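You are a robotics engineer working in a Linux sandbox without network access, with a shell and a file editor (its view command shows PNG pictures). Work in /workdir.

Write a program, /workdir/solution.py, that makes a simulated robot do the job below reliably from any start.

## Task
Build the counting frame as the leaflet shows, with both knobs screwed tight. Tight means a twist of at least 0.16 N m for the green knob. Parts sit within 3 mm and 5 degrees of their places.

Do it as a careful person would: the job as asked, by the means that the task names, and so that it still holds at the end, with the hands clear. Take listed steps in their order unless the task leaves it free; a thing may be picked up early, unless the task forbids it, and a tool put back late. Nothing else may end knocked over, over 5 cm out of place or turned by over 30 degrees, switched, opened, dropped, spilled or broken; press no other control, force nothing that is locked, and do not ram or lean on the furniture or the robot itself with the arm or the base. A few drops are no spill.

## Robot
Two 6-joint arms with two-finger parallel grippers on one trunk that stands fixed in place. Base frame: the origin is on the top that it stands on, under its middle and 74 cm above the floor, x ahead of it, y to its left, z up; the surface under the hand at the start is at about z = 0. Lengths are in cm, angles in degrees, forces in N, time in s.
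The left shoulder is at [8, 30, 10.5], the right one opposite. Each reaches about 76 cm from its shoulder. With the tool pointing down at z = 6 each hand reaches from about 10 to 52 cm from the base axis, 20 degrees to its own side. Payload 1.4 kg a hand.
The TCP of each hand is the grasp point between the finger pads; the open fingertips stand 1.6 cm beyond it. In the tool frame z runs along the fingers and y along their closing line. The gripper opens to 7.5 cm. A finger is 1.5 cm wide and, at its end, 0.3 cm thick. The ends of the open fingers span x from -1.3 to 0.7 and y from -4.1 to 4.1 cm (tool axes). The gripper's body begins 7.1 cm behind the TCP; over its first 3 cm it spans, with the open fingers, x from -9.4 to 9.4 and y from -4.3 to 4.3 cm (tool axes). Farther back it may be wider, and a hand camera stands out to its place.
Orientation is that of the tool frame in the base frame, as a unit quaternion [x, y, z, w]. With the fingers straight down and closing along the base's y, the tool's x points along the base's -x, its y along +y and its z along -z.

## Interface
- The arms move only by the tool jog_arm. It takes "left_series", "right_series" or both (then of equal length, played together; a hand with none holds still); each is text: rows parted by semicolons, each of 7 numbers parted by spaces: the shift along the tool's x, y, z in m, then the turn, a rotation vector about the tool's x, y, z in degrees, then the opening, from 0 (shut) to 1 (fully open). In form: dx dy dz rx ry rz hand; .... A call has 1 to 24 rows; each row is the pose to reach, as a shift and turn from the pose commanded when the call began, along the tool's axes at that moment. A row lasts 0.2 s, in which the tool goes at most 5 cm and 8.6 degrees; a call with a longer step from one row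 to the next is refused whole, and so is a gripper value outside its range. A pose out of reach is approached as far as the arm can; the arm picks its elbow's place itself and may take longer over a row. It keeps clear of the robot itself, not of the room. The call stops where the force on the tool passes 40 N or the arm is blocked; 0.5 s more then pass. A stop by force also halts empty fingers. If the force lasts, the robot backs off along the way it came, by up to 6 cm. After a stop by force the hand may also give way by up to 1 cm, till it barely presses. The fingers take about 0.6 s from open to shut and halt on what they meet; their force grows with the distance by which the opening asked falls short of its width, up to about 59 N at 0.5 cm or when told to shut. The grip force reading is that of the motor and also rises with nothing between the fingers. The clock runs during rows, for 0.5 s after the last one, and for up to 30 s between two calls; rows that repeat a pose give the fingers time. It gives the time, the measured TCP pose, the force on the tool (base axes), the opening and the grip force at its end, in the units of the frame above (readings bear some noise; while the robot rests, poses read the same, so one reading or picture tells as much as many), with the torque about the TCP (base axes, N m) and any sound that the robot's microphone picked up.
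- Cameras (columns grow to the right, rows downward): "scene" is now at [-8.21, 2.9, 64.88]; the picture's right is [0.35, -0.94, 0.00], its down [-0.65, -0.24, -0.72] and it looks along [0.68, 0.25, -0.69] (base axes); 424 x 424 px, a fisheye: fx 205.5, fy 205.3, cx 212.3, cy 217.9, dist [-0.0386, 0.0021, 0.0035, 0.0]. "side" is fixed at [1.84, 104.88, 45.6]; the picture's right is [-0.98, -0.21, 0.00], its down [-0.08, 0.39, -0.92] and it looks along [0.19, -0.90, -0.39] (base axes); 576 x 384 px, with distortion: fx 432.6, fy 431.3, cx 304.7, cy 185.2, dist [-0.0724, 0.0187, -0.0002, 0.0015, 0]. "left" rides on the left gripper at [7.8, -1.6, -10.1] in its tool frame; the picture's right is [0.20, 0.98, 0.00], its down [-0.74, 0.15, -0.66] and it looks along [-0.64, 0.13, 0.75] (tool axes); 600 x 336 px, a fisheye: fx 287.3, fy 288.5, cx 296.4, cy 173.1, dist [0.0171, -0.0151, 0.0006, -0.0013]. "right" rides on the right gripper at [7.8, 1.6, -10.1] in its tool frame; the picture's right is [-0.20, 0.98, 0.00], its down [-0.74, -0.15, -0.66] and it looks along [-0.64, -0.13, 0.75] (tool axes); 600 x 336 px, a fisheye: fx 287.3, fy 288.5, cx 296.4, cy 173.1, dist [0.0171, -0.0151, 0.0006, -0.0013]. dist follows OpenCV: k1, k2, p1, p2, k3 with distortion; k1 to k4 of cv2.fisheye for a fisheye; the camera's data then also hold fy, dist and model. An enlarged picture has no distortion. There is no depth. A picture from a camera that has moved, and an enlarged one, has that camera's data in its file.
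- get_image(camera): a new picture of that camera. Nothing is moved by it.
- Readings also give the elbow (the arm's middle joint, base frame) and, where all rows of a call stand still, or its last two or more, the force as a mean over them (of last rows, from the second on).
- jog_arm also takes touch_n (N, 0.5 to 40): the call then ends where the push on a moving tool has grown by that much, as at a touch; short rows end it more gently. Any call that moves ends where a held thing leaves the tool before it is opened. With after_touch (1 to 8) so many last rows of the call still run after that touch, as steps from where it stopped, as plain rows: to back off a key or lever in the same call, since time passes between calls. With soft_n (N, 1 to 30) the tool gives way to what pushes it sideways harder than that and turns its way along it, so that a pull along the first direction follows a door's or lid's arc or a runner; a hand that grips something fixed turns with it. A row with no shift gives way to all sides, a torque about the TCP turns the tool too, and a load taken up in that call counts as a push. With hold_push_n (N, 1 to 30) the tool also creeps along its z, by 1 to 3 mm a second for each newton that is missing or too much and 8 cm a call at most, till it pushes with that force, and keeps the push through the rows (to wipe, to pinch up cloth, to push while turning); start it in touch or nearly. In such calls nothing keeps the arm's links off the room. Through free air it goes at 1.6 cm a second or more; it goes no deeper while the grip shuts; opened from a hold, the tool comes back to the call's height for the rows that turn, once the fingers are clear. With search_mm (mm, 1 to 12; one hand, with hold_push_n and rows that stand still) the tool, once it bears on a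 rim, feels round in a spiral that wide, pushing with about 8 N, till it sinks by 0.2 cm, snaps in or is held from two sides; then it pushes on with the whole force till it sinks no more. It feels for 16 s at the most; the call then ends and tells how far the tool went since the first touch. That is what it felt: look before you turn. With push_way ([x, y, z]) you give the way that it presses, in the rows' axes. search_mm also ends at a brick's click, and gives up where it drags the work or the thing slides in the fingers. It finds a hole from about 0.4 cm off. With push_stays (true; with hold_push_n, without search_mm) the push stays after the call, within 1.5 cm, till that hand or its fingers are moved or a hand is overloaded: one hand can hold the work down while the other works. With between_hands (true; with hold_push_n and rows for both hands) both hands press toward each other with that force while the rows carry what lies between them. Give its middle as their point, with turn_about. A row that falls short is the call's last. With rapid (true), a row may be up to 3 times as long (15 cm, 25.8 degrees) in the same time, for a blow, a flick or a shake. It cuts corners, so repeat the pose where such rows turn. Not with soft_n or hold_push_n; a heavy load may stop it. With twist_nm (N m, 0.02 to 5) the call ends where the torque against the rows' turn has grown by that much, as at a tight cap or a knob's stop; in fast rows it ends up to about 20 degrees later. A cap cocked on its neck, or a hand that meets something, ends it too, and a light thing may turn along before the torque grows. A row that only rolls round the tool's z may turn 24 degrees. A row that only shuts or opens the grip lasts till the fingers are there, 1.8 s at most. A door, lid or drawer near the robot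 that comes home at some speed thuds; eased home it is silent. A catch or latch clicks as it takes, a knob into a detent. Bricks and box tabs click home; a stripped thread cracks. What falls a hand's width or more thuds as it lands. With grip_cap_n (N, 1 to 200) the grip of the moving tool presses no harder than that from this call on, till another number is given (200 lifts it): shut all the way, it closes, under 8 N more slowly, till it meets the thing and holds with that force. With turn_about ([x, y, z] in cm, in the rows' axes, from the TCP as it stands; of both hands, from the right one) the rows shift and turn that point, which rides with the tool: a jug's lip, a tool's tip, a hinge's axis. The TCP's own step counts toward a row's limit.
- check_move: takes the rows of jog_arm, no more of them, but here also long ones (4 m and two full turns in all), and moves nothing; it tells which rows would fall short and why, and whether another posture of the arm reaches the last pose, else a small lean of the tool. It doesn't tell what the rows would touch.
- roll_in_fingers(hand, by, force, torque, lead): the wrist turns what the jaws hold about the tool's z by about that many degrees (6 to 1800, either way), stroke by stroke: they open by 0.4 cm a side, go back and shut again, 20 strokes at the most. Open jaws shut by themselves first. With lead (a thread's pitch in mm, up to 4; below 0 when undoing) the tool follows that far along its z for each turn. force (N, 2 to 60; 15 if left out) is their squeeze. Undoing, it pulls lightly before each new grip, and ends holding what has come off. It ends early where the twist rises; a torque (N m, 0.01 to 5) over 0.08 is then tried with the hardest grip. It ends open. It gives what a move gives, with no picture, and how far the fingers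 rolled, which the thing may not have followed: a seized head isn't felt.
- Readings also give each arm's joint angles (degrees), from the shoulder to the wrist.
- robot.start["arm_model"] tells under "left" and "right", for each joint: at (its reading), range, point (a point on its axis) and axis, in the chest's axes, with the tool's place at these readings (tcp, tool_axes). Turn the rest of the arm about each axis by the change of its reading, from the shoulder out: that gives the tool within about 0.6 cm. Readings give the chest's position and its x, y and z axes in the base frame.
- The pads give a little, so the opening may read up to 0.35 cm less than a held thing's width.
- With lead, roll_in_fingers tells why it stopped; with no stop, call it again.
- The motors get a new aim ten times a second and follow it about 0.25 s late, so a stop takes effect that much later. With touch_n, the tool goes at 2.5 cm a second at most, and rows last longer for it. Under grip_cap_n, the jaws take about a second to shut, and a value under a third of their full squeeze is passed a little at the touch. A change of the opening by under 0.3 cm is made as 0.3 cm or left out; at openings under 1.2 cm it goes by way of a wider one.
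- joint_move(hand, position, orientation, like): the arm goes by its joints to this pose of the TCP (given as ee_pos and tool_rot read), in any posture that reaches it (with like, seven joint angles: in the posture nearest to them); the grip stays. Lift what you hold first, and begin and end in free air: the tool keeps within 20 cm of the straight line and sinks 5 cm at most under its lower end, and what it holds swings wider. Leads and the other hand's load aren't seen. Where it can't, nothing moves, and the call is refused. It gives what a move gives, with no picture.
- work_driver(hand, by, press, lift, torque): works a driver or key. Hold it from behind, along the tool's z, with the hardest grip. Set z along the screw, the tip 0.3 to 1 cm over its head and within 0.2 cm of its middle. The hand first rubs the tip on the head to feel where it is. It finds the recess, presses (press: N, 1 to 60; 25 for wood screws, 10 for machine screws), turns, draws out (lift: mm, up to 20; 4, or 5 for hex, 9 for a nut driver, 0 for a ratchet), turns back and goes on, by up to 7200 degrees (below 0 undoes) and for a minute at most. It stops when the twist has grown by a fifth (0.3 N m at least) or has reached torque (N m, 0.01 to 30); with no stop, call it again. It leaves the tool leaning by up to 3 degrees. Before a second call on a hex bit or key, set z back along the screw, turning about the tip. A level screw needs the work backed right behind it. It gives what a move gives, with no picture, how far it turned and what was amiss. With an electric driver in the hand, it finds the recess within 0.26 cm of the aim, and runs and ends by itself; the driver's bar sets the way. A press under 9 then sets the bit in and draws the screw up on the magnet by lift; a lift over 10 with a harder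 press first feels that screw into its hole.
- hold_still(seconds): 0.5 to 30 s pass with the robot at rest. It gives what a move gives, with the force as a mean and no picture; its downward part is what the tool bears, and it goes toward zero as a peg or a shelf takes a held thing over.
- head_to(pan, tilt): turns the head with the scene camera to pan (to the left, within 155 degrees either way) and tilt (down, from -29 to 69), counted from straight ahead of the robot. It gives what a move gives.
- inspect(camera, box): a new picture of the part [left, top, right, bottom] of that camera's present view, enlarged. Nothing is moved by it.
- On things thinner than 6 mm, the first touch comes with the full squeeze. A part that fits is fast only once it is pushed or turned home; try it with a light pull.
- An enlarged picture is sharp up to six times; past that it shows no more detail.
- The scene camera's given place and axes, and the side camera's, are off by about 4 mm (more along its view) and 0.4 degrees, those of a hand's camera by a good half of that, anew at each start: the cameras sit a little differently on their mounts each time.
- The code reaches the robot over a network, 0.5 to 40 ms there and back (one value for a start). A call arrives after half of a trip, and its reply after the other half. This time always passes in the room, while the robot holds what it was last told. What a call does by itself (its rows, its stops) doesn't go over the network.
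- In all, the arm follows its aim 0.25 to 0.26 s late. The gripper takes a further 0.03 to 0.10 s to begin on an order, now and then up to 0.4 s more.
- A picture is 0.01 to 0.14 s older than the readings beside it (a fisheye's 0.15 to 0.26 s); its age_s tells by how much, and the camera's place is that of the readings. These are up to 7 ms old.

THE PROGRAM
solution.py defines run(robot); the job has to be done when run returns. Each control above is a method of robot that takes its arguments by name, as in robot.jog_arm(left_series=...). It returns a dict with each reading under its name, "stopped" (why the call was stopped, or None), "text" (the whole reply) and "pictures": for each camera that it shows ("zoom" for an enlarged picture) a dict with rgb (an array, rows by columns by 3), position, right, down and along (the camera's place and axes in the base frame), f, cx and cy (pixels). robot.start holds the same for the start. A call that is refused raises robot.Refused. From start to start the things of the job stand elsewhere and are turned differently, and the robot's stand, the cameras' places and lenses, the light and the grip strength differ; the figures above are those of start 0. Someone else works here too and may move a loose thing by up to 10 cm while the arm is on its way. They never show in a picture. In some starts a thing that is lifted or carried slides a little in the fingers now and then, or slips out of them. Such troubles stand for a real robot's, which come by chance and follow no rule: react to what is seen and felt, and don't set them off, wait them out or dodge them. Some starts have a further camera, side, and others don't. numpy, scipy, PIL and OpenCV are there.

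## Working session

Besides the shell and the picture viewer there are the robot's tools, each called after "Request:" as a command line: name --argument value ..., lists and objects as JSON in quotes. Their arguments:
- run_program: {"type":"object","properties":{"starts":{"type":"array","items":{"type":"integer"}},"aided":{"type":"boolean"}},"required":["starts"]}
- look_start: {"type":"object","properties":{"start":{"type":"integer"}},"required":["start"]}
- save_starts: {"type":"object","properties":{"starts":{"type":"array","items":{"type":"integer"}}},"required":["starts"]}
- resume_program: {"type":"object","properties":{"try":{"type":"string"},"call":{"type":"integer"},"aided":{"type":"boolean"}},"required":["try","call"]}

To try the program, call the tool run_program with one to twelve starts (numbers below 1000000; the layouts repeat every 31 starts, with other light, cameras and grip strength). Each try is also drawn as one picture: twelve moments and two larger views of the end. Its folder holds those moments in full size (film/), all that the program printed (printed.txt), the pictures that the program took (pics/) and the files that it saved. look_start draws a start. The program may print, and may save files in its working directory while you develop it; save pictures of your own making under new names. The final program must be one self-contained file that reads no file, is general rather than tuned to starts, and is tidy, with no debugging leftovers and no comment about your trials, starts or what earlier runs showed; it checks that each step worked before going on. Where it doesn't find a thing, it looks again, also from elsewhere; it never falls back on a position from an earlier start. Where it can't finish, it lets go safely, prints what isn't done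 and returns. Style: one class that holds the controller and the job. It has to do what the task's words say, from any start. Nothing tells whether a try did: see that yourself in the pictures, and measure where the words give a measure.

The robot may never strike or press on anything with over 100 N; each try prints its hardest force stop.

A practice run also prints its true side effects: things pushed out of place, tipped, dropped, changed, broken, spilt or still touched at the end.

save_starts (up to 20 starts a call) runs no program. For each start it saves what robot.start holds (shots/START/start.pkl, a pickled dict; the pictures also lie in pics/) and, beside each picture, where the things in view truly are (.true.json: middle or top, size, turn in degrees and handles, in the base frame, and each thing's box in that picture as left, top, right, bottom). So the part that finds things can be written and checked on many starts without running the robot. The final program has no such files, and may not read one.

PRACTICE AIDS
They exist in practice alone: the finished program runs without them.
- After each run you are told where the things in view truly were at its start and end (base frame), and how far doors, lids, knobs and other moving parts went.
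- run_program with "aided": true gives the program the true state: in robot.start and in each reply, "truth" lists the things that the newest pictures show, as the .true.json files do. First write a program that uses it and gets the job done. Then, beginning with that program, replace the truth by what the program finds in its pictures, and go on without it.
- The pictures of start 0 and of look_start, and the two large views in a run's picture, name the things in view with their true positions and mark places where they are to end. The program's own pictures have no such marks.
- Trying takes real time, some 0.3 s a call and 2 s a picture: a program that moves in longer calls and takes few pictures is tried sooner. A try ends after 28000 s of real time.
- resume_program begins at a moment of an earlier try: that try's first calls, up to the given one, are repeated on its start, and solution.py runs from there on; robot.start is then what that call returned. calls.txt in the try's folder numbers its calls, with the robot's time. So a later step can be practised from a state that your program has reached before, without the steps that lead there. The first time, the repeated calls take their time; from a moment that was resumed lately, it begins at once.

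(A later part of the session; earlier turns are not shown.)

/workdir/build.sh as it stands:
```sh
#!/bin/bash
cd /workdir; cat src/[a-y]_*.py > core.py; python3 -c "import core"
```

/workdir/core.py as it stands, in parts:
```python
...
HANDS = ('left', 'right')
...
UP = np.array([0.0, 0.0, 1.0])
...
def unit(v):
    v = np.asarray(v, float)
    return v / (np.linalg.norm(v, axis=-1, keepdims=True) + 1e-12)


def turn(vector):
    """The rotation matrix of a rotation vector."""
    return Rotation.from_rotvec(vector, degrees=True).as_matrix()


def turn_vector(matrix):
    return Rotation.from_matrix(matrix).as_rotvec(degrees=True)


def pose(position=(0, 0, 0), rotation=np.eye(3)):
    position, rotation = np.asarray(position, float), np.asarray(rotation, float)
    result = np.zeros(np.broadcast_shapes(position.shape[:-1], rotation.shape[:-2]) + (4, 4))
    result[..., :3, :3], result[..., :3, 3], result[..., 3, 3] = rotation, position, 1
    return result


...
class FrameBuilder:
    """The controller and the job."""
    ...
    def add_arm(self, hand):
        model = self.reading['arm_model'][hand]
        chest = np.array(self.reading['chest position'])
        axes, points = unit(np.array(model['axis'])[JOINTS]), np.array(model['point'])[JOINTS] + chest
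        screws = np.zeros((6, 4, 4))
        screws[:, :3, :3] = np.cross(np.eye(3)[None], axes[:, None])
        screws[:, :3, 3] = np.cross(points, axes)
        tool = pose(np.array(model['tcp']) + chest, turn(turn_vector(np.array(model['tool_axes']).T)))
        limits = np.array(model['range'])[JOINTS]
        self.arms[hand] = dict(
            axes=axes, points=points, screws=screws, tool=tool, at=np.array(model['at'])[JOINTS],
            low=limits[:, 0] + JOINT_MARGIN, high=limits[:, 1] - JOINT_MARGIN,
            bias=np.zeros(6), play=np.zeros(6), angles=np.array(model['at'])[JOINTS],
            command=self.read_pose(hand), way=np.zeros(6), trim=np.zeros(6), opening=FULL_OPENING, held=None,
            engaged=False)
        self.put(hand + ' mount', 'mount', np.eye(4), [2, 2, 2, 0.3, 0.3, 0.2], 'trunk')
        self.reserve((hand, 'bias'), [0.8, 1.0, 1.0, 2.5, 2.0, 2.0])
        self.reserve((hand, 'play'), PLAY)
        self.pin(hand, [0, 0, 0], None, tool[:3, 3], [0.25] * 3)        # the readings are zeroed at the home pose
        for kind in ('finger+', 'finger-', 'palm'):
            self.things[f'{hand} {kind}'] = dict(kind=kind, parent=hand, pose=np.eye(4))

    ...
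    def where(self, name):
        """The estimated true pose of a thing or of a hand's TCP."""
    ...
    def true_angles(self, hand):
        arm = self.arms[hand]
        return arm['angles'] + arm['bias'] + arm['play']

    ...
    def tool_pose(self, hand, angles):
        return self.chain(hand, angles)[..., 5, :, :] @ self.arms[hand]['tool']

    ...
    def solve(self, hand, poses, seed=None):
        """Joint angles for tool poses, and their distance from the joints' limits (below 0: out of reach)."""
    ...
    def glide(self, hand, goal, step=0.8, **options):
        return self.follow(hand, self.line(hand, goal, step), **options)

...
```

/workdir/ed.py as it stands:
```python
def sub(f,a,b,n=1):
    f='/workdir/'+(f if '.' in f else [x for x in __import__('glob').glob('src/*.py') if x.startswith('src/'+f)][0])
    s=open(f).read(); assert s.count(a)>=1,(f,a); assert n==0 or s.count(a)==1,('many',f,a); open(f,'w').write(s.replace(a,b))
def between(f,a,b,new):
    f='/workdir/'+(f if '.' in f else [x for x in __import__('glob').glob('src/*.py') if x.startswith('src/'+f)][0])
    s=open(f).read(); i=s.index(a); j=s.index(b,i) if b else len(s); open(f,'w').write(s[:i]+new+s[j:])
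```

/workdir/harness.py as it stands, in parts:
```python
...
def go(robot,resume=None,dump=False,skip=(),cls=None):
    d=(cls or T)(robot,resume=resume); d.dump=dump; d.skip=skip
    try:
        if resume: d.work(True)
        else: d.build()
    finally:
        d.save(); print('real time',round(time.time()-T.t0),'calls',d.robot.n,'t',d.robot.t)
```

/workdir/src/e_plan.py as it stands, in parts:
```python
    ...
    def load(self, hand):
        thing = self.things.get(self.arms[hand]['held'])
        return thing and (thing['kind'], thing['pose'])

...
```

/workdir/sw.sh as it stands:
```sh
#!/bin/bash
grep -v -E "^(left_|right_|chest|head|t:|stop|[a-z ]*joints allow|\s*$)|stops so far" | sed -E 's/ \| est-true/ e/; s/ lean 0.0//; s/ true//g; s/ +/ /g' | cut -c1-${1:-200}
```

```bash
cd /workdir; cat src/h_job.py; cat ed.py; cat solution.py
```

```text
    # ---- The steps -----------------------------------------------------------------------

    def on_base(self, x, z):
        return self.where('base') @ pose([x, 0, z])

    def seat(self, hand, x, z, spread):
        """Lets go of the held part, which is now on the base."""
        name = self.arms[hand]['held']
        self.release(hand, 'base')
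        self.put(name, self.things[name]['kind'], pose([x, 0, z]), spread, 'base')
        self.loosen('base', CREEP)

    def share_rods(self, holes):
        """The least cost of taking the loose rods to some holes, and the rod that then goes to the first."""
        takes = {rod: self.options('rod', self.where(rod), rod)[1] for rod in self.loose('rod')}
        puts = [self.options('rod', self.on_base(x, HOLE_FLOOR))[1] for x in holes]
        return min((np.mean([min(self.cheapest('rod', takes[rod] + put)[1], 99) for rod, put in zip(order, puts)]), order[0])
                   for order in permutations(takes))

    def empty_holes(self):
        return [x for _, _, x in ROWS if not self.fitted('rod', x=x)]

    def fit_rod(self, x):
        rods = self.loose('rod')
        if rods and all(self.things[rod]['parent'] is None for rod in rods):
            rods = [self.share_rods(self.empty_holes())[1]]
        hand = self.fetch(rods, self.options('rod', self.on_base(x, HOLE_FLOOR))[1])
        name, plan = self.arms[hand]['held'], self.best_put(hand, self.on_base(x, HOLE_FLOOR))
        self.slide_in(hand, lambda: self.on_base(x, PLATE_TOP), plan, [[0, 0, 0]])
        self.glide(hand, self.tool_for(hand, self.on_base(x, HOLE_FLOOR - 0.1), plan), 0.3)
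        self.seat(hand, x, HOLE_FLOOR, [0.03, 0.03, 0.03, 0.7, 0.7, 0])
        self.back_off(hand)
        self.check_fitted(hand, name)

    def thread_bead(self, colour, x):
        rod = self.fitted('rod', x=x)[0]

        def over_rod(height):
            return pose(carry(self.where(rod), [0, 0, ROD_LENGTH + height]))

        hand = self.fetch(self.loose(colour), self.options(colour, over_rod(-0.6))[1])
        name, plan = self.arms[hand]['held'], self.best_put(hand, over_rod(-0.6))
        self.slide_in(hand, lambda: over_rod(BEAD_HEIGHT / 2), plan, [[0, 0, -BEAD_HEIGHT / 2]])
        self.glide(hand, self.tool_for(hand, over_rod(-0.6), plan), 0.4)
        self.seat(hand, x, PLATE_TOP + (len(self.fitted(colour)) + 0.5) * BEAD_HEIGHT, [0.1, 0.1, 0.05, 0, 0, 0])
        self.loosen(rod, [0, 0, 0, 0.7, 0.7, 0])
        self.back_off(hand)
        self.check_fitted(hand, name)

    def fit_rail(self):
        hand = self.fetch(self.loose('rail'), self.options('rail', self.on_base(0, POST_TOP + 0.3))[1])
        plan = self.best_put(hand, self.on_base(0, POST_TOP + 0.3))
        self.slide_in(hand, lambda: self.on_base(0, STUD_TOP), plan, [[-POST_X, 0, 0], [POST_X, 0, 0]])
        self.glide(hand, self.tool_for(hand, self.on_base(0, POST_TOP - 0.3), plan), 0.25)
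        self.look(hand)
        self.seat(hand, 0, POST_TOP, [0.03, 0.03, 0.05, 0, 0, 0.2])
        self.back_off(hand)
        self.check_fitted(hand, 'rail')

    def check_fitted(self, hand, name):
        self.look(hand)

    def swing(self, hand, point, grip, azimuths, **options):
        """Turns the hand about the vertical through a point."""
        return self.follow(hand, self.solve(hand, upright(point, azimuths) @ grip)[0], **options)

    def start_knob(self, x):
        hand = self.fetch(self.loose('knob'), self.arc_costs(self.on_base(x, KNOB_SEATED)[:3, 3]))
        name = self.arms[hand]['held']
        grip = inverse(self.things[name]['pose'])
        grip = upright([0, 0, 0], 90 - heading(grip[:3, 1])) @ grip
        azimuths = self.arc(hand, self.on_base(x, KNOB_SEATED + 0.5)[:3, 3], grip)

        def touching():
            return self.on_base(x, STUD_TOP + KNOB_HEIGHT / 2)

        def screw_on(angle, lever):
            self.nod(hand, angle + 0.4 / lever)
            point = touching()[:3, 3]
            self.swing(hand, point - 0.5 * UP, grip, azimuths[3:], push=3)
            self.watch(hand, {name: SLIDE, 'base': NUDGE})
            if self.where(name)[2, 3] < point[2] - 0.28:
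                return True
            self.swing(hand, point + 0.5 * UP, grip, np.append(azimuths[-1], azimuths[::-1]))      # and farther back
            return False

        plan = upright(touching()[:3, 3], azimuths[2]) @ grip if len(azimuths) > 8 else None
        self.enter(hand, touching, plan, [[0, 0, -KNOB_HEIGHT / 2]], screw_on)
        point = self.where(name)[:3, 3]
        self.swing(hand, point, grip, azimuths[-1:])
        self.seat(hand, x, point[2], [0.02, 0.02, 0.08, 0, 0, 0])
        self.turned[x] = azimuths[2] - azimuths[-1]
        self.swing(hand, point, grip, azimuths[:len(azimuths) // 2:-1])
        self.back_off(hand)
        self.check_fitted(hand, name)

    def wind(self, hand, x, grip, azimuths, idle):
        """Turns the gripped knob through one stroke, or till it is tight. Returns the azimuth at which it has ended.

        The hand bears down, so that the table holds the base. Near the seat it goes in steps and reads the twist
        after each, against the readings in idle, to which it adds.
        """
        name = self.fitted('knob', x=x)[0]
        point, azimuth = self.where(name)[:3, 3], azimuths[0]
        while x not in self.tight and azimuth > azimuths[-1] + 5:
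            free = THREAD_ANGLE - 70 - self.turned[x]
            angle = min(azimuth - azimuths[-1], 9 if idle[-1] > np.median(idle) + 0.08 else max(free, 18))
            options = dict(push=6, rapid=True, twist_nm=0.4) if angle > 25 else dict(push=10)
            part = azimuth - np.linspace(0, angle, int(angle / (17 if angle > 25 else 6.5)) + 2)[1:]
            if not self.swing(hand, point, grip, part, **options):
                self.turned[x] = max(self.turned[x], THREAD_ANGLE - 70)
                raise Trouble(f'the {hand} hand was stopped in turning the {name}')
            azimuth, self.turned[x] = part[-1], self.turned[x] + angle
            idle.append(self.reading[hand + '_torque'][2])
            if idle[-1] > np.median(idle) + TIGHT:
                self.tight.add(x)
        self.swing(hand, point, grip, [azimuth])
        self.set_opening(hand, HANDLING['knob']['opening'])
        sunk = THREAD_PITCH * (azimuths[0] - azimuth) / 360
        self.things[name]['pose'] = pose([x, 0, max(self.things[name]['pose'][2, 3] - sunk, KNOB_SEATED)])
        self.loosen(name, [0, 0, 0.02, 0, 0, 0])
        return azimuth

    def tighten(self, x):
        name = self.fitted('knob', x=x)[0]

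        def centre():
            return self.where(name)[:3, 3]

        def swing_to(goal):
            steps = np.linspace(azimuth, goal, int(abs(goal - azimuth) / 17) + 2)[1:]
            self.swing(hand, centre(), grip, steps, ease=True, rapid=True)
            self.watch(hand, {'base': NUDGE})

        (side, choice), cost = self.cheapest('knob', 5 * self.arc_costs(centre(), name))
        if not np.isfinite(cost):
            raise Trouble(f'no hand can turn the {name}')
        hand, grip = HANDS[side], HANDLING['knob']['grips'][choice]
        azimuths = self.arc(hand, centre(), grip, name)
        azimuth, idle = np.median(azimuths), [0.12] * 3
        self.approach(hand, name, upright(centre(), azimuth) @ grip)
        while x not in self.tight and self.turned[x] < 1.6 * THREAD_ANGLE:
            azimuths = self.arc(hand, centre(), grip, name)
            if len(azimuths) < 7:
                raise Trouble(f'the {hand} hand has no room to turn the {name}')
            swing_to(azimuths[0])
            posture = self.solve(hand, upright(centre(), azimuths[0]) @ grip)[0][0]
            if self.astray(hand, posture, [centre()]) > 0.3:
                self.settle(hand, posture, [centre()], 0.2)
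            self.shut(hand, name)
            azimuth = self.wind(hand, x, grip, azimuths, idle)
        swing_to(np.median(azimuths))
        self.back_off(hand)
        if x not in self.tight:
            raise Trouble(f'the {name} does not get tight')

    # ---- The job -------------------------------------------------------------------------

    def steps_left(self):
        """What is still to be done, in order: a description, a method and its arguments for each step."""
        steps = [('a rod', self.fit_rod, x) for x in self.empty_holes()]
        for colour, count, x in ROWS:
            steps += [(f'a {colour} bead', self.thread_bead, colour, x)] * (count - len(self.fitted(colour)))
        if not self.fitted('rail'):
            steps.append(('the top rail', self.fit_rail))
        for x in (-POST_X, POST_X):
            if not self.fitted('knob', x=x):
                steps.append(('a knob', self.start_knob, x))
            if x not in self.tight:
                steps.append(('tightening a knob', self.tighten, x))
        return steps

    def toil(self):
        """The cost of the hardest fitting still to come, with the base where it stands."""
        def costs():
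            for x in (-POST_X, POST_X):
                yield self.cheapest('knob', self.arc_costs(self.on_base(x, KNOB_SEATED)[:3, 3]))[1]
            yield self.cheapest('rail', self.options('rail', self.on_base(0, POST_TOP + 0.3))[1])[1]
            for colour, count, x in ROWS:
                if len(self.fitted(colour)) < count:
                    yield self.cheapest(colour, self.options(colour, self.on_base(x, HOLE_FLOOR + ROD_LENGTH - 0.6))[1])[1]
            if self.empty_holes() and self.loose('rod'):
                yield self.share_rods(self.empty_holes())[0]

        worst = 0
        for cost in costs():
            worst = max(worst, cost)
            if worst > 20:
                break
        return worst

    def shift_base(self):
        """Slides the base by one of its posts to a nearby place at which the arms can do the work, if they cannot here."""
        here, start = self.toil(), self.where('base')
        if here < 4:
            return
        moves = lattice(range(-12, 13, 2), range(-12, 13, 2), range(-45, 46, 15))
        parts, grips = np.linspace(0, 1, 9)[:, None], HANDLING['base']['grips']
        best, tried = (here, None), 0
        for dx, dy, yaw in moves[np.argsort(np.linalg.norm(moves * [1, 1, 0.2], axis=1))]:
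            frames = pose(start[:3, 3] + parts * [dx, dy, 0], turn(parts * yaw * UP) @ start[:3, :3])
            gaps = self.room('base', frames)
            if gaps[-1] < 1.5 or gaps.min() < min(gaps[0], 1.2) - 0.2:
                continue
            self.things['base']['pose'] = frames[-1]
            toil = self.toil()
            self.things['base']['pose'] = start
            if toil < best[0]:
                rows = np.concatenate([frames[::2] @ grips[:, None], start @ grips[:, None] @ pose([0, 0, -4.5])], 1)
                costs = np.array([self.rate(hand, rows, HANDLING['base']['opening'], ('base',)) for hand in HANDS])
                if np.isfinite(costs.min()):
                    best = (toil, (frames, *np.unravel_index(costs.argmin(), costs.shape)))
            tried += 1
            if best[0] < 2.3 + tried / 100 or tried > 200:
                break
        if best[1] is None:
            return
        frames, side, choice = best[1]
        hand = HANDS[side]
        self.approach(hand, 'base', start @ grips[choice])
        self.shut(hand, 'base')
        tools = frames @ inverse(start) @ self.where(hand)
        self.follow(hand, self.subdivide(hand, list(self.solve(hand, tools, self.true_angles(hand))[0]), 0.8))
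        self.put('base', 'base', frames[-1] @ inverse(start) @ self.where('base'), [0.5, 0.5, 0, 0, 0, 3])
        self.set_opening(hand, HANDLING['base']['opening'])
        self.back_off(hand)
        self.survey()

    def rise(self, hand):
        """Lifts a hand straight up from among the things, leaning it outward as far as the wrist needs."""
        frame = self.where(hand)
        for height, tilt in ((18, 8), (24, 22)):
            self.glide(hand, pose([*frame[:2, 3], height], tool_rotation(heading(frame[:3, 1]) - 90, tilt)), 1.5)

    def withdraw(self, hand):
        """Gets a hand clear of what it was working on. It keeps a part that it carries, unless that is on the base."""
        arm = self.arms[hand]
        if np.abs(self.true_angles(hand) - PARKED).max() < 10:
            return
        if arm['engaged']:
            self.release(hand, 'base')
        if not arm['held'] and arm['opening'] < 1:
            self.set_opening(hand, min(self.width(hand) + 2, FULL_OPENING))
        for goal in (pose(LIFT * UP) @ self.where(hand), self.where(hand) @ pose([0, 0, -3]))[::1 if arm['held'] else -1]:
            if self.solve(hand, goal, self.true_angles(hand))[1][0] > -2:
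                self.glide(hand, goal)
                return

    def build(self):
        for hand in HANDS:
            self.track(self.picture(hand), [hand + ' finger+', hand + ' finger-'])
            self.rise(hand)
        self.work()

    def work(self, surveyed=False):
        setbacks = 0
        while self.steps_left() and setbacks < 6:
            try:
                if not surveyed:
                    for hand in HANDS:
                        self.withdraw(hand)
                    self.survey()
                    if not self.fitted('rail') and not self.carrying():
                        self.shift_base()
                    surveyed = True
                _, step, *arguments = self.steps_left()[0]
                step(*arguments)
                setbacks = 0
            except Trouble as trouble:
                print(f'Looking again: {trouble}.')
                setbacks, surveyed = setbacks + 1, False
        for hand in HANDS:
            self.withdraw(hand)
            self.park(hand)
        left = [description for description, *_ in self.steps_left()]
        print('Not done: ' + ', '.join(left) + '.' if left else 'The counting frame is built.')
def sub(f,a,b,n=1):
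    f='/workdir/'+(f if '.' in f else [x for x in __import__('glob').glob('src/*.py') if x.startswith('src/'+f)][0])
    s=open(f).read(); assert s.count(a)>=1,(f,a); assert n==0 or s.count(a)==1,('many',f,a); open(f,'w').write(s.replace(a,b))
def between(f,a,b,new):
    f='/workdir/'+(f if '.' in f else [x for x in __import__('glob').glob('src/*.py') if x.startswith('src/'+f)][0])
    s=open(f).read(); i=s.index(a); j=s.index(b,i) if b else len(s); open(f,'w').write(s[:i]+new+s[j:])
import sys; sys.path.insert(0,'/workdir')
from harness import *
import core
class X(T):
    allswings=True
    def start_knob(s,x):
        super().start_knob(x)
        if x>0: s.turned[x]-=400
    def swing(s,hand,point,grip,az,**k):
        arm=s.arms[hand]; c0=arm['command']
        r=super().swing(hand,point,grip,az,**k)
        if not r:
            print(s.reading['text'][-600:]); p0=s.read_pose(hand)
            s.send(hand,[arm['command']],2); print('still',s.reading[hand+'_wrist_force'],s.reading[hand+'_torque'],(inverse(p0)@s.read_pose(hand))[:3,3])
        if s.reading[hand+'_torque'][2]>.4 and len(s.fitted('knob'))==2 and 'twist_nm' in k:
            a=heading(s.where(hand)[:3,1])-90
            for i in range(1,12):
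                T.swing(s,hand,point,grip,[a-5*i],push=15)
                if s.reading[hand+'_torque'][2]>1.3: break
        return r
def run(robot):
    go(robot,resume='/workdir/runs/026_start0/ck_116.pkl',skip=('rod','bead'),cls=X)
```

```bash
cd /workdir; ./build.sh; cat > solution.py <<'E'
import sys; sys.path.insert(0,'/workdir')
from harness import *
def run(robot):
    go(robot,dump=True)
E
nproc; free -g; df -h /workdir | tail -1; du -sh runs
```

```text
2
               total        used        free      shared  buff/cache   available
Mem:               3           0           3           0           0           3
Swap:              0           0           0
/dev/vda        252G  2.9G   79G   4% /
1.1G	runs
```

Request:
run_program --starts '[1,10,3,28]' --aided true

```text
start 1: the program crashed; ended at 0 s after 1 calls; force stops 0; side effects: none; picture: runs/028_start1/film.png
truly, at the start (base frame, cm): counting frame base middle [17.5, 23.6, 9.3], turned -86.0 degrees; wooden rod middle [31.4, 0.6, 8.5], turned -74.0 degrees; wooden rod middle [32.7, -3.7, 8.5], turned -74.0 degrees; wooden rod middle [33.9, -8.0, 8.5], turned -74.0 degrees; red wooden bead middle [30.5, 50.5, 1.8], turned -85.0 degrees; red wooden bead middle [24.7, 43.5, 1.8], turned -85.0 degrees; yellow wooden bead middle [23.6, 56.3, 1.8], turned -85.0 degrees; yellow wooden bead middle [37.5, 44.7, 1.8], turned -85.0 degrees; blue wooden bead middle [24.2, 49.9, 1.8], turned -85.0 degrees; blue wooden bead middle [31.1, 44.1, 1.8], turned -85.0 degrees; blue wooden bead middle [36.3, 57.5, 1.8], turned -85.0 degrees; blue wooden bead middle [36.9, 51.1, 1.8], turned -85.0 degrees; top rail middle [28.5, 23.9, 0.9], turned 89.0 degrees; green knob middle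 [52.2, -11.1, 1.2], turned 126.0 degrees; green knob middle [36.6, 9.9, 1.2], turned -61.0 degrees; wooden bead tray middle [30.5, 50.5, 0.6], turned -85.0 degrees
truly, at the end (base frame, cm): counting frame base middle [17.5, 23.6, 9.3], turned -86.0 degrees; wooden rod middle [31.4, 0.6, 8.5], turned -74.0 degrees; wooden rod middle [32.7, -3.7, 8.5], turned -74.0 degrees; wooden rod middle [33.9, -8.0, 8.5], turned -74.0 degrees; red wooden bead middle [30.5, 50.5, 1.8], turned -85.0 degrees; red wooden bead middle [24.7, 43.5, 1.8], turned -85.0 degrees; yellow wooden bead middle [23.6, 56.3, 1.8], turned -85.0 degrees; yellow wooden bead middle [37.5, 44.7, 1.8], turned -85.0 degrees; blue wooden bead middle [24.2, 49.9, 1.8], turned -85.0 degrees; blue wooden bead middle [31.1, 44.1, 1.8], turned -85.0 degrees; blue wooden bead middle [36.3, 57.5, 1.8], turned -85.0 degrees; blue wooden bead middle [36.9, 51.1, 1.8], turned -85.0 degrees; top rail middle [28.5, 23.9, 0.9], turned 89.0 degrees; green knob middle [52.2, -11.1, 1.2], turned 126.0 degrees; green knob middle [36.6, 9.9, 1.2], turned -61.0 degrees; wooden bead tray middle [30.5, 50.5, 0.6], turned -85.0 degrees
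  [1] see left f287 
real time 2 calls 1 t 0
Traceback (most recent call last):
  File "solution.py", line 4, in run
    go(robot,dump=True)
    ~~^^^^^^^^^^^^^^^^^
  File "/workdir/harness.py", line 125, in go
    else: d.build()
          ~~~~~~~^^
  File "/workdir/core.py", line 1691, in build
    self.rise(hand)
    ~~~~~~~~~^^^^^^
  File "/workdir/core.py", line 1672, in rise
    self.glide(hand, pose([*frame[:2, 3], height], tool_rotation(heading(frame[:3, 1]) - 90, tilt)), 1.5)
    ~~~~~~~~~~^^^^^^^^^^^^^^^^^^^^^^^^^^^^^^^^^^^^^^^^^^^^^^^^^^^^^^^^^^^^^^^^^^^^^^^^^^^^^^^^^^^^^^^^^^^
  File "/workdir/harness.py", line 97, in glide
    r=super().glide(hand,goal,*a,**k); s.say('glide',s.err(hand,goal),'F',s.reading[hand+'_wrist_force']); return r
  File "/workdir/core.py", line 598, in glide
    return self.follow(hand, self.line(hand, goal, step), **options)
                             ~~~~~~~~~^^^^^^^^^^^^^^^^^^
  File "/workdir/core.py", line 594, in line
    raise Trouble(f'the {hand} hand cannot reach {goal[:3, 3].round(1)}')
core.Trouble: the left hand cannot reach [18.7 63.1 18. ]

start 10: the program ran to its end; ended at 1346 s after 846 calls; force stops 0; side effects: none; picture: runs/028_start10/film.png
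truly, at the start (base frame, cm): counting frame base middle [20.1, -5.6, 9.3], turned 62.0 degrees; wooden rod middle [36.0, -33.9, 8.5], turned -119.0 degrees; wooden rod middle [33.8, -37.9, 8.5], turned -119.0 degrees; wooden rod middle [31.7, -41.8, 8.5], turned -119.0 degrees; red wooden bead middle [33.5, 23.4, 1.8], turned -72.0 degrees; red wooden bead middle [29.3, 15.4, 1.8], turned -72.0 degrees; yellow wooden bead middle [25.4, 27.6, 1.8], turned -72.0 degrees; yellow wooden bead middle [41.5, 19.3, 1.8], turned -72.0 degrees; yellow wooden bead middle [31.5, 29.5, 1.8], turned -72.0 degrees; blue wooden bead middle [27.4, 21.5, 1.8], turned -72.0 degrees; blue wooden bead middle [35.4, 17.3, 1.8], turned -72.0 degrees; blue wooden bead middle [37.6, 31.5, 1.8], turned -72.0 degrees; blue wooden bead middle [39.6, 25.4, 1.8], turned -72.0 degrees; top rail middle [41.7, -10.0, 0.9], turned 59.0 degrees; green knob middle [14.1, -28.9, 1.2], turned 76.0 degrees; green knob middle [19.9, -24.7, 1.2], turned 28.0 degrees
truly, at the end (base frame, cm): counting frame base middle [20.0, -5.7, 9.3], turned 61.0 degrees; wooden rod middle [22.5, -1.3, 8.7], turned -59.0 degrees; wooden rod middle [20.0, -5.7, 8.7], turned -42.0 degrees; wooden rod middle [17.6, -10.0, 8.7], turned -27.0 degrees; red wooden bead middle [17.7, -10.0, 6.7], turned -149.0 degrees; red wooden bead middle [17.6, -10.0, 4.1], turned -56.0 degrees; yellow wooden bead middle [20.0, -5.6, 9.3], turned -96.0 degrees; yellow wooden bead middle [20.1, -5.6, 6.7], turned -150.0 degrees; yellow wooden bead middle [20.0, -5.6, 4.1], turned -149.0 degrees; blue wooden bead middle [22.5, -1.3, 6.7], turned -164.0 degrees; blue wooden bead middle [22.4, -1.3, 4.1], turned -129.0 degrees; blue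 wooden bead middle [22.5, -1.3, 9.3], turned -164.0 degrees; blue wooden bead middle [22.5, -1.3, 11.9], turned -168.0 degrees; top rail middle [20.1, -5.6, 16.7], turned 61.0 degrees; green knob middle [24.9, 2.9, 18.7], turned -92.0 degrees; green knob middle [15.2, -14.2, 18.7], turned 72.0 degrees
61.0 tilt 0 
  [818] confirm left ['base'] 0.62/24 | 0.62/24 [ 0.01  0.02 -0.  ]
  [820] swing 6 0 True [ -10. -115.] M [0.14, -0.11, 0.11] F [-4.3, 1.5, 2.7] z 18.76 true [24.8, 2.9, 18.7] yaw 80.0 tilt 0 | est-true [ 0.01 -0.05  0.06] lean 0.0 true [20.0, -5.7, 9.3] yaw 61.0 tilt 0 
  [824] confirm left ['base'] 0.63/24 | 0.63/24 [ 0.01 -0.01  0.  ]
  [826] swing 6 0 True [-10. -69.] M [-0.1, 0.01, 0.11] F [-3.5, 2.2, 2.2] z 18.72 true [24.8, 2.9, 18.7] yaw 6.0 tilt 0 | est-true [ 0.03 -0.07  0.02] lean 0.0 true [20.1, -5.7, 9.3] yaw 61.0 tilt 0 
  [827] swing 10 0 True [-75. -87.] M [0.07, -0.02, 0.1] F [-3.6, 0.1, 8.0] z 18.72 true [24.8, 2.9, 18.7] yaw -12.0 tilt 0 | est-true [ 0.03 -0.07  0.02] lean 0.0 true [20.1, -5.7, 9.3] yaw 61.0 tilt 0 
  [828] swing 10 0 True [ -93. -105.] M [-0.05, -0.11, 0.15] F [-3.4, 1.2, 6.8] z 18.72 true [24.8, 2.9, 18.7] yaw -30.0 tilt 0 | est-true [ 0.03 -0.07  0.02] lean 0.0 true [20.1, -5.7, 9.3] yaw 61.0 tilt 0 
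  [829] swing 10 0 True [-110. -115.] M [-0.13, -0.13, 0.1] F [-4.5, 1.5, 4.5] z 18.72 true [24.8, 2.9, 18.7] yaw -41.0 tilt 0 | est-true [ 0.03 -0.07  0.02] lean 0.0 true [20.1, -5.7, 9.3] yaw 61.0 tilt 0 
  [833] confirm left ['base'] 0.62/24 | 0.62/24 [0.03 0.02 0.  ]
  [835] swing 10 0 True [ -1. -13.] M [0.07, -0.25, 0.17] F [-2.4, -3.2, 10.9] z 18.69 true [24.8, 2.9, 18.7] yaw -58.0 tilt 0 | est-true [ 0.04 -0.04 -0.01] lean 0.0 true [20.1, -5.7, 9.3] yaw 61.0 tilt 0 
  [836] swing 10 0 True [-19. -31.] M [0.03, -0.16, 0.31] F [-1.4, -3.7, 11.1] z 18.69 true [24.8, 2.9, 18.7] yaw -75.0 tilt 0 | est-true [ 0.04 -0.04 -0.01] lean 0.0 true [20.1, -5.7, 9.3] yaw 61.0 tilt 0 
  [837] swing 10 0 True [-36. -40.] M [0.11, -0.06, 0.36] F [-0.7, -4.5, 10.9] z 18.69 true [24.8, 2.9, 18.7] yaw -84.0 tilt 0 | est-true [ 0.04 -0.04 -0.01] lean 0.0 true [20.1, -5.7, 9.3] yaw 61.0 tilt 0 
  [838] swing 10 0 True [-45. -49.] M [0.13, 0.05, 0.48] F [0.2, -4.8, 12.5] z 18.69 true [24.8, 2.9, 18.7] yaw -91.0 tilt 0 | est-true [ 0.04 -0.04 -0.01] lean 0.0 true [20.1, -5.7, 9.3] yaw 61.0 tilt 0 
  [842] confirm left ['base'] 0.67/65 | 0.67/65 [ 0.09  0.11 -0.  ]
  [843] glide [0.09 0.03 0.  ] rot [0.1 0.2 0. ] F [-0.2, -0.6, -3.2]
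  done knob 2: true [24.9, 2.9, 18.7] yaw -92.0 tilt 0 | est-true [ 0.11  0.03 -0.01] lean 0.0
  [844] glide [ 0.08 -0.07  0.08] rot [-0.2 -0.1 -0. ] F [-0.5, -1.6, -3.2]
  [846] travel left  [-140.   14.   61.   79.   90.    2.] 4.0
The counting frame is built.
real time 1571 calls 846 t 1346.4

start 3: the program ran to its end; ended at 1115 s after 730 calls; force stops 0; side effects: none; picture: runs/028_start3/film.png
truly, at the start (base frame, cm): counting frame base middle [29.0, -3.1, 9.3], turned -96.0 degrees; wooden rod middle [34.9, -23.3, 8.5], turned -111.0 degrees; wooden rod middle [33.2, -27.5, 8.5], turned -111.0 degrees; wooden rod middle [32.0, -32.0, 8.5], turned -112.0 degrees; red wooden bead middle [32.4, 29.9, 1.8], turned -107.0 degrees; red wooden bead middle [24.5, 25.6, 1.8], turned -107.0 degrees; yellow wooden bead middle [28.2, 37.8, 1.8], turned -107.0 degrees; yellow wooden bead middle [36.7, 21.9, 1.8], turned -107.0 degrees; yellow wooden bead middle [34.3, 36.0, 1.8], turned -107.0 degrees; blue wooden bead middle [26.3, 31.7, 1.8], turned -107.0 degrees; blue wooden bead middle [30.6, 23.7, 1.8], turned -107.0 degrees; blue wooden bead middle [40.4, 34.1, 1.8], turned -107.0 degrees; blue wooden bead middle [38.6, 28.0, 1.8], turned -107.0 degrees; top rail middle [41.5, -2.8, 0.9], turned -88.0 degrees; green knob middle [10.9, -14.1, 1.2], turned 178.0 degrees; green knob middle [45.0, -36.3, 1.2], turned 166.0 degrees
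truly, at the end (base frame, cm): counting frame base middle [30.0, -2.9, 9.3], turned -96.0 degrees; wooden rod middle [29.5, -7.8, 8.7], turned -63.0 degrees; wooden rod middle [30.6, 2.1, 8.7], turned -58.0 degrees; wooden rod middle [30.0, -2.8, 8.7], turned -41.0 degrees; red wooden bead middle [30.6, 2.1, 4.1], turned 177.0 degrees; red wooden bead middle [30.6, 2.1, 6.7], turned 178.0 degrees; yellow wooden bead middle [30.0, -2.8, 9.3], turned 156.0 degrees; yellow wooden bead middle [30.0, -2.8, 6.7], turned -168.0 degrees; yellow wooden bead middle [30.0, -2.8, 4.1], turned -167.0 degrees; blue wooden bead middle [29.4, -7.7, 11.9], turned 170.0 degrees; blue wooden bead middle [29.5, -7.7, 4.1], turned 179.0 degrees; blue wooden bead middle [29.4, -7.7, 9.3], turned -167.0 degrees; blue wooden bead middle [29.4, -7.7, 6.7], turned -167.0 degrees; top rail middle [30.0, -2.8, 16.7], turned -96.0 degrees; green knob middle [31.1, 6.9, 18.7], turned -108.0 degrees; green knob middle [28.9, -12.6, 18.7], turned -135.0 degrees
tilt 0 
  [702] confirm right ['base'] 0.77/51 | 0.77/51 [-0.02 -0.02 -0.  ]
  [704] swing 6 0 True [ 82. -23.] M [-0.03, 0.13, 0.09] F [0.4, -4.4, 1.9] z 18.85 true [28.9, -12.6, 18.8] yaw 81.0 tilt 0 | est-true [-0.23 -0.15  0.05] lean 0.0 true [30.0, -2.9, 9.3] yaw -96.0 tilt 0 
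  [708] confirm right ['base'] 0.73/54 | 0.72/54 [0.03 0.01 0.  ]
  [710] swing 6 0 True [ 82. -23.] M [0.12, 0.08, 0.12] F [0.3, -4.8, 1.8] z 18.81 true [28.9, -12.6, 18.7] yaw -39.0 tilt 0 | est-true [-0.21 -0.14  0.11] lean 0.0 true [30.0, -2.9, 9.3] yaw -96.0 tilt 0 
  [714] confirm right ['base'] 0.73/54 | 0.72/54 [ 0.03 -0.    0.  ]
  [716] swing 10 0 True [91. 79.] M [0.03, 0.07, 0.13] F [3.5, 0.0, 11.3] z 18.77 true [28.9, -12.6, 18.7] yaw -57.0 tilt 0 | est-true [-0.18 -0.14  0.07] lean 0.0 true [30.0, -2.9, 9.3] yaw -96.0 tilt 0 
  [717] swing 10 0 True [73. 61.] M [0.17, -0.02, 0.12] F [2.3, -0.4, 10.4] z 18.77 true [28.9, -12.6, 18.7] yaw -75.0 tilt 0 | est-true [-0.18 -0.14  0.07] lean 0.0 true [30.0, -2.9, 9.3] yaw -96.0 tilt 0 
  [718] swing 10 0 True [55. 43.] M [-0.04, -0.03, 0.12] F [4.0, 0.1, 10.6] z 18.77 true [28.9, -12.6, 18.7] yaw -93.0 tilt 0 | est-true [-0.18 -0.14  0.07] lean 0.0 true [30.0, -2.9, 9.3] yaw -96.0 tilt 0 
  [719] swing 10 0 True [37. 25.] M [0.16, 0.02, 0.22] F [0.7, -3.3, 6.0] z 18.77 true [28.9, -12.6, 18.7] yaw -111.0 tilt 0 | est-true [-0.18 -0.14  0.07] lean 0.0 true [30.0, -2.9, 9.3] yaw -96.0 tilt 0 
  [720] swing 10 0 True [21. 16.] M [0.1, -0.08, 0.29] F [-0.6, -4.0, 5.9] z 18.77 true [28.9, -12.6, 18.7] yaw -119.0 tilt 0 | est-true [-0.18 -0.14  0.07] lean 0.0 true [30.0, -2.9, 9.3] yaw -96.0 tilt 0 
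  [721] swing 10 0 True [12.  7.] M [0.2, -0.16, 0.33] F [0.0, -4.4, 5.2] z 18.77 true [28.9, -12.6, 18.7] yaw -127.0 tilt 0 | est-true [-0.18 -0.14  0.07] lean 0.0 true [30.0, -2.9, 9.3] yaw -96.0 tilt 0 
  [722] swing 10 0 True [ 3. -2.] M [0.16, -0.09, 0.5] F [0.7, -5.4, 5.3] z 18.77 true [28.9, -12.6, 18.7] yaw -135.0 tilt 0 | est-true [-0.18 -0.14  0.07] lean 0.0 true [30.0, -2.9, 9.3] yaw -96.0 tilt 0 
  [726] confirm right ['base'] 0.66/65 | 0.65/64 [-0.   -0.09 -0.  ]
  [727] glide [0.02 0.08 0.2 ] rot [0.2 0.1 0.2] F [-1.7, 2.2, -4.3]
  done knob 2: true [28.9, -12.6, 18.7] yaw -135.0 tilt 0 | est-true [-0.2  -0.23  0.02] lean 0.0
  [728] glide [0.02 0.08 0.15] rot [0.1 0.3 0.4] F [-0.4, 0.8, -3.5]
  [730] travel right  [-140.   15.   62.   81.   93.    2.] 3.6
The counting frame is built.
real time 1417 calls 730 t 1114.8

start 28: the program crashed; ended at 0 s after 1 calls; force stops 0; side effects: none; picture: runs/028_start28/film.png
truly, at the start (base frame, cm): counting frame base middle [14.3, 13.8, 9.3], turned 6.0 degrees; wooden rod middle [43.5, 8.6, 8.5], turned -106.0 degrees; wooden rod middle [42.3, 4.3, 8.5], turned -106.0 degrees; wooden rod middle [41.1, -0.1, 8.5], turned -106.0 degrees; red wooden bead middle [29.8, 52.9, 1.8], turned -106.0 degrees; red wooden bead middle [21.9, 48.4, 1.8], turned -106.0 degrees; yellow wooden bead middle [25.3, 60.8, 1.8], turned -106.0 degrees; yellow wooden bead middle [34.2, 45.0, 1.8], turned -106.0 degrees; yellow wooden bead middle [31.5, 59.0, 1.8], turned -106.0 degrees; blue wooden bead middle [23.6, 54.6, 1.8], turned -106.0 degrees; blue wooden bead middle [28.1, 46.7, 1.8], turned -106.0 degrees; blue wooden bead middle [37.7, 57.3, 1.8], turned -106.0 degrees; blue wooden bead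 middle [35.9, 51.2, 1.8], turned -106.0 degrees; top rail middle [33.3, 33.4, 0.9], turned -180.0 degrees; green knob middle [34.6, 16.3, 1.2], turned -16.0 degrees; green knob middle [46.0, 23.5, 1.2], turned 43.0 degrees
truly, at the end (base frame, cm): counting frame base middle [14.3, 13.8, 9.3], turned 6.0 degrees; wooden rod middle [43.5, 8.6, 8.5], turned -106.0 degrees; wooden rod middle [42.3, 4.3, 8.5], turned -106.0 degrees; wooden rod middle [41.1, -0.1, 8.5], turned -106.0 degrees; red wooden bead middle [29.8, 52.9, 1.8], turned -106.0 degrees; red wooden bead middle [21.9, 48.4, 1.8], turned -106.0 degrees; yellow wooden bead middle [25.3, 60.8, 1.8], turned -106.0 degrees; yellow wooden bead middle [34.2, 45.0, 1.8], turned -106.0 degrees; yellow wooden bead middle [31.5, 59.0, 1.8], turned -106.0 degrees; blue wooden bead middle [23.6, 54.6, 1.8], turned -106.0 degrees; blue wooden bead middle [28.1, 46.7, 1.8], turned -106.0 degrees; blue wooden bead middle [37.7, 57.3, 1.8], turned -106.0 degrees; blue wooden bead middle [35.9, 51.2, 1.8], turned -106.0 degrees; top rail middle [33.3, 33.4, 0.9], turned -180.0 degrees; green knob middle [34.6, 16.3, 1.2], turned -16.0 degrees; green knob middle [46.0, 23.5, 1.2], turned 43.0 degrees
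  [1] see left f287 
real time 2 calls 1 t 0
Traceback (most recent call last):
  File "solution.py", line 4, in run
    go(robot,dump=True)
    ~~^^^^^^^^^^^^^^^^^
  File "/workdir/harness.py", line 125, in go
    else: d.build()
          ~~~~~~~^^
  File "/workdir/core.py", line 1691, in build
    self.rise(hand)
    ~~~~~~~~~^^^^^^
  File "/workdir/core.py", line 1672, in rise
    self.glide(hand, pose([*frame[:2, 3], height], tool_rotation(heading(frame[:3, 1]) - 90, tilt)), 1.5)
    ~~~~~~~~~~^^^^^^^^^^^^^^^^^^^^^^^^^^^^^^^^^^^^^^^^^^^^^^^^^^^^^^^^^^^^^^^^^^^^^^^^^^^^^^^^^^^^^^^^^^^
  File "/workdir/harness.py", line 97, in glide
    r=super().glide(hand,goal,*a,**k); s.say('glide',s.err(hand,goal),'F',s.reading[hand+'_wrist_force']); return r
  File "/workdir/core.py", line 598, in glide
    return self.follow(hand, self.line(hand, goal, step), **options)
                             ~~~~~~~~~^^^^^^^^^^^^^^^^^^
  File "/workdir/core.py", line 594, in line
    raise Trouble(f'the {hand} hand cannot reach {goal[:3, 3].round(1)}')
core.Trouble: the left hand cannot reach [18.7 63.  18. ]
```

```bash
cd /workdir; ls shots | tr '\n' ' '; cat > /tmp/q.py <<'E'
import pickle,glob,numpy as np
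np.set_printoptions(precision=1,suppress=True,linewidth=200)
for n in sorted(int(x.split('/')[1]) for x in glob.glob('shots/*')):
    s=pickle.load(open(f'shots/{n}/start.pkl','rb'))
    l,r=np.array(s['left_ee_pos']),np.array(s['right_ee_pos'])
    if np.linalg.norm(l-[39.8,29.3,11.5])>2 or np.linalg.norm(r-[39.9,-29.4,12])>2:
        print(n,l,np.array(s['left_joint angles']),r,np.array(s['right_joint angles']))
s=pickle.load(open(f'shots/1/start.pkl','rb')); print(s['arm_model']['left'])
E
python3 /tmp/q.py; grep -E "Looking|==|!!" runs/028_start10/printed.txt | ./sw.sh 160;  grep -E "Looking|==|!!" runs/028_start3/printed.txt | ./sw.sh 160
```

```text
0 1 10 11 12 13 14 15 16 17 18 19 2 20 21 22 23 25 26 27 28 29 3 30 4 5 6 7 8 9 1 [18.7 63.1 10.6] [-62.5  22.4   0.   82.   75.5  90.6 -61.4] [ 39.7 -29.4  12.2] [ 0.6 25.8  0.  73.7 81.6 89.3  1. ]
2 [39.7 29.3 12. ] [ 0.6 25.1  0.  75.1 80.5 89.2  0.9] [ 38.8 -22.1  12.7] [11.8 24.5  0.  74.3 81.3 89.4 11.3]
4 [18.6 62.8 10.7] [-62.5  22.3   0.   82.1  76.1  90.5 -61.2] [ 39.9 -29.4  12.2] [ 0.6 25.9  0.  73.6 81.5 89.4  0.9]
12 [18.7 63.  10.9] [-62.4  22.5   0.   81.3  76.3  90.6 -61.4] [ 39.8 -29.4  12.3] [ 0.6 25.6  0.  73.6 81.6 89.3  1.1]
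14 [15.8 53.8 13. ] [-59.    1.7   0.  101.9  76.9  90.5 -58.1] [ 39.8 -29.4  12.1] [ 0.5 25.3  0.  74.6 80.8 89.3  0.8]
15 [39.8 29.3 12.3] [ 0.6 25.2  0.  74.3 81.  89.2  1.1] [ 30.7 -29.4  12.4] [  0.7   4.6   0.  100.   75.9  89.3   1.1]
18 [18.7 62.9 10.8] [-62.5  22.3   0.   81.8  76.   90.5 -61.2] [ 39.8 -29.4  12.2] [ 0.5 25.8  0.  73.7 81.5 89.1  0.8]
20 [39.7 29.3 11.2] [ 0.7 25.   0.  77.  78.6 89.1  1.1] [ 38.9 -22.   12.1] [11.9 25.5  0.  74.3 81.2 89.3 11.5]
21 [18.7 62.9  9.9] [-62.5  22.4   0.   83.7  74.1  90.5 -61.2] [ 39.7 -29.4  12.8] [ 0.4 24.6  0.  73.7 81.6 89.1  0.9]
26 [18.8 63.  10.8] [-62.3  22.4   0.   81.7  76.   90.6 -61.1] [ 39.7 -29.4  12.2] [ 0.5 25.7  0.  73.8 81.7 89.1  0.9]
28 [18.7 63.  10.7] [-62.5  22.3   0.   82.   75.8  90.5 -61.3] [ 39.8 -29.4  12.2] [ 0.5 25.8  0.  73.7 81.6 89.2  0.9]
29 [18.7 62.9 11.1] [-62.4  22.3   0.   81.2  76.6  90.4 -61.2] [ 39.9 -29.4  12.2] [ 0.5 25.9  0.  73.7 81.5 89.4  1. ]
{'at': [-62.47, 22.38, 0.0, 82.03, 75.52, 90.59, -61.44], 'range': [[-148.0, 173.0], [-88.0, 118.0], [0.0, 0.0], [2.0, 175.0], [-88.0, 88.0], [2.0, 178.0], [-118.0, 118.0]], 'point': [[6.0, 30.0, -4.09], [6.93, 31.77, 0.0], [6.93, 31.77, 0.0], [11.57, 40.68, 24.42], [23.23, 63.05, 24.13], [25.06, 66.56, 16.74], [23.2, 63.08, 13.2]], 'axis': [[0.0, 0.0, -1.0], [-0.8868, 0.4622, 0.0], [0.0, 0.0, 0.0], [-0.8868, 0.4622, 0.0], [-0.8868, 0.4622, 0.0], [0.4622, 0.8868, 0.0014], [0.0085, -0.006, 0.9999]], 'slides': [False, False, False, False, False, False, False], 'tcp': [18.69, 63.08, 0.14], 'tool_axes': [[-0.9998, -0.0181, 0.0084], [-0.018, 0.9998, 0.0062], [-0.0085, 0.006, -0.9999]]}
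== shift_base() real 23: call 21 t=24.7
== fit_rod(-5.0,) real 25: call 21 t=24.7
== fit_rod(0.0,) real 71: call 54 t=82.3
== fit_rod(5.0,) real 117: call 82 t=125.9
== thread_bead('red', -5.0) real 155: call 109 t=166.1
 [131] !! None ['heard: thud']
== thread_bead('red', -5.0) real 188: call 133 t=202.7
 [163] !! None ['heard: thud']
== thread_bead('yellow', 0.0) real 237: call 165 t=259.4
 [200] !! None ['heard: thud']
== thread_bead('yellow', 0.0) real 295: call 202 t=314.4
== thread_bead('yellow', 0.0) real 350: call 239 t=368.0
== thread_bead('blue', 5.0) real 405: call 273 t=420.6
 [310] !! None ['heard: thud']
== thread_bead('blue', 5.0) real 468: call 312 t=474.0
 [347] !! None ['heard: thud']
== thread_bead('blue', 5.0) real 533: call 349 t=538.1
== thread_bead('blue', 5.0) real 588: call 381 t=590.6
Looking again: the blue 4 is not where it was.
== shift_base() real 604: call 393 t=606.6
== thread_bead('blue', 5.0) real 604: call 393 t=606.6
== fit_rail() real 667: call 431 t=665.3
== start_knob(-9.8,) real 721: call 465 t=726.9
== tighten(-9.8,) real 830: call 526 t=838.4
== start_knob(9.8,) real 1145: call 656 t=1024.4
== tighten(9.8,) real 1258: call 721 t=1160.3
== shift_base() real 21: call 18 t=22.9
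== fit_rod(-5.0,) real 23: call 18 t=22.9
== fit_rod(0.0,) real 66: call 47 t=73.3
== fit_rod(5.0,) real 120: call 81 t=125.3
== thread_bead('red', -5.0) real 162: call 109 t=169.6
 [137] !! None ['heard: thud']
== thread_bead('red', -5.0) real 210: call 139 t=222.1
== thread_bead('yellow', 0.0) real 248: call 165 t=257.7
 [191] !! None ['heard: thud']
== thread_bead('yellow', 0.0) real 296: call 193 t=301.0
 [218] !! None ['heard: thud']
== thread_bead('yellow', 0.0) real 337: call 220 t=342.0
== thread_bead('blue', 5.0) real 383: call 247 t=381.5
 [271] !! None ['heard: thud']
== thread_bead('blue', 5.0) real 424: call 273 t=417.8
 [300] !! None ['heard: thud']
== thread_bead('blue', 5.0) real 473: call 302 t=463.4
== thread_bead('blue', 5.0) real 515: call 329 t=501.0
Looking again: the blue 2 is not where it was.
== shift_base() real 532: call 342 t=516.8
== thread_bead('blue', 5.0) real 532: call 342 t=516.8
== fit_rail() real 577: call 370 t=560.6
== start_knob(-9.8,) real 636: call 404 t=620.0
== tighten(-9.8,) real 714: call 444 t=695.4
== start_knob(9.8,) real 1017: call 567 t=865.1
== tighten(9.8,) real 1085: call 605 t=931.0
```

```bash
cd /workdir; cat > /tmp/e.py <<'E'
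from ed import *
between('h',"        frame = self.where(hand)\n        for height, tilt","    def withdraw",'''        frame = self.where(hand)
        outward = np.cross(unit((frame[:3, 3] - self.arms[hand]['points'][0]) * [1, 1, 0]), UP)
        for height, tilt in ((18, 8), (24, 22)):
            self.glide(hand, pose([*frame[:2, 3], height], turn(tilt * outward) @ frame[:3, :3]), 1.5)

''')
E
PYTHONPATH=. python3 /tmp/e.py; ./build.sh; cat > /tmp/q.py <<'E'
import sys; sys.path.insert(0,'/workdir')
from core import *
import pickle,glob
np.set_printoptions(precision=2,suppress=True,linewidth=200)
class R: pass
for n in [0,1,2,14,15,21]:
    r=R(); r.start=pickle.load(open(f'shots/{n}/start.pkl','rb')); b=FrameBuilder(r)
    for hand in HANDS:
        frame=b.where(hand); outward = np.cross(unit((frame[:3, 3] - b.arms[hand]['points'][0]) * [1, 1, 0]), UP)
        print(n,hand,[b.solve(hand,pose([*frame[:2, 3], h], turn(t * outward) @ frame[:3, :3]),b.true_angles(hand))[1] for h,t in((15,4),(18,8),(21,15),(24,22))])
# calibration in finished runs: error at the home pose
for run in ['028_start10','028_start3','022_start0']:
    f=sorted(glob.glob(f'runs/{run}/ck_*.pkl'),key=lambda x:int(x.split('_')[-1][:-4]))[-1]
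    d=pickle.load(open(f,'rb')); b=FrameBuilder.__new__(FrameBuilder); b.__dict__.update(d)
    for hand in HANDS:
        a=b.arms[hand]; print(run,hand,'bias',a['bias'],'err at start',(b.tool_pose(hand,a['at']+a['bias'])-a['tool'])[:3,3],'mount',b.where(hand+' mount')[:3,3],turn_vector(b.where(hand+' mount')[:3,:3]))
E
python3 /tmp/q.py; cat > solution.py <<'E'
import sys; sys.path.insert(0,'/workdir')
from harness import *
def run(robot):
    go(robot,dump=True,skip=('tightening',))
E
```

```text
0 left [array([2.08]), array([-0.31]), array([1.19]), array([2.78])]
0 right [array([1.25]), array([-1.16]), array([0.32]), array([1.89])]
1 left [array([4.14]), array([2.17]), array([4.26]), array([6.49])]
1 right [array([1.32]), array([-1.1]), array([0.34]), array([1.88])]
2 left [array([1.92]), array([-0.49]), array([0.96]), array([2.5])]
2 right [array([2.77]), array([0.4]), array([1.9]), array([3.5])]
14 left [array([6.8]), array([3.8]), array([3.86]), array([4.25])]
14 right [array([1.81]), array([-0.6]), array([0.87]), array([2.43])]
15 left [array([2.07]), array([-0.33]), array([1.15]), array([2.72])]
15 right [array([6.41]), array([3.16]), array([2.8]), array([2.76])]
21 left [array([3.89]), array([1.9]), array([3.94]), array([6.11])]
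21 right [array([2.93]), array([0.56]), array([2.06]), array([3.66])]
028_start10 left bias [ 0.22  0.6   0.31  1.36  0.55 -1.97] err at start [0.05 0.22 0.05] mount [ 0.9   0.07 -0.32] [ 0.14 -0.91 -0.02]
028_start10 right bias [-0.31  0.12 -0.   -0.62 -0.85  1.79] err at start [ 0.06 -0.01 -0.08] mount [-0.1  -0.24 -0.38] [-0.2  -0.43 -0.03]
028_start3 left bias [ 0.64  0.49  0.37 -0.69  1.48  3.42] err at start [-0.31 -0.22 -0.  ] mount [-0.3   0.02 -0.15] [ 0.02 -0.88 -0.03]
028_start3 right bias [-0.51  0.49 -0.21 -0.5  -2.03 -1.9 ] err at start [-0.33 -0.22  0.08] mount [-0.47 -0.42 -0.39] [-0.37 -0.74 -0.03]
022_start0 left bias [-0.32  1.18 -0.29  4.34 -2.43  3.9 ] err at start [-0.11 -0.02 -0.14] mount [ 1.9   0.74 -1.13] [-0.15 -1.71  0.01]
022_start0 right bias [-0.27  1.28  0.6   2.55 -1.41 -0.78] err at start [-0.26 -0.03  0.09] mount [ 1.37 -0.27 -0.57] [-0.28 -1.72 -0.01]
```

```bash
cd /workdir; cat > /tmp/e.py <<'E'
from ed import *
sub('h',"((18, 8), (24, 22))","((18, 10), (24, 24))")
sub('a',"[0.25] * 3)        # the readings are zeroed at the home pose","[0.4] * 3)         # in sum, the joints' errors move the TCP little") if False else None
sub('b',"[0.25] * 3)        # the readings are zeroed at the home pose","[0.4] * 3)         # in sum, the errors shift the TCP but little")
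E
PYTHONPATH=. python3 /tmp/e.py; ./build.sh
```

```text
(no output)
```

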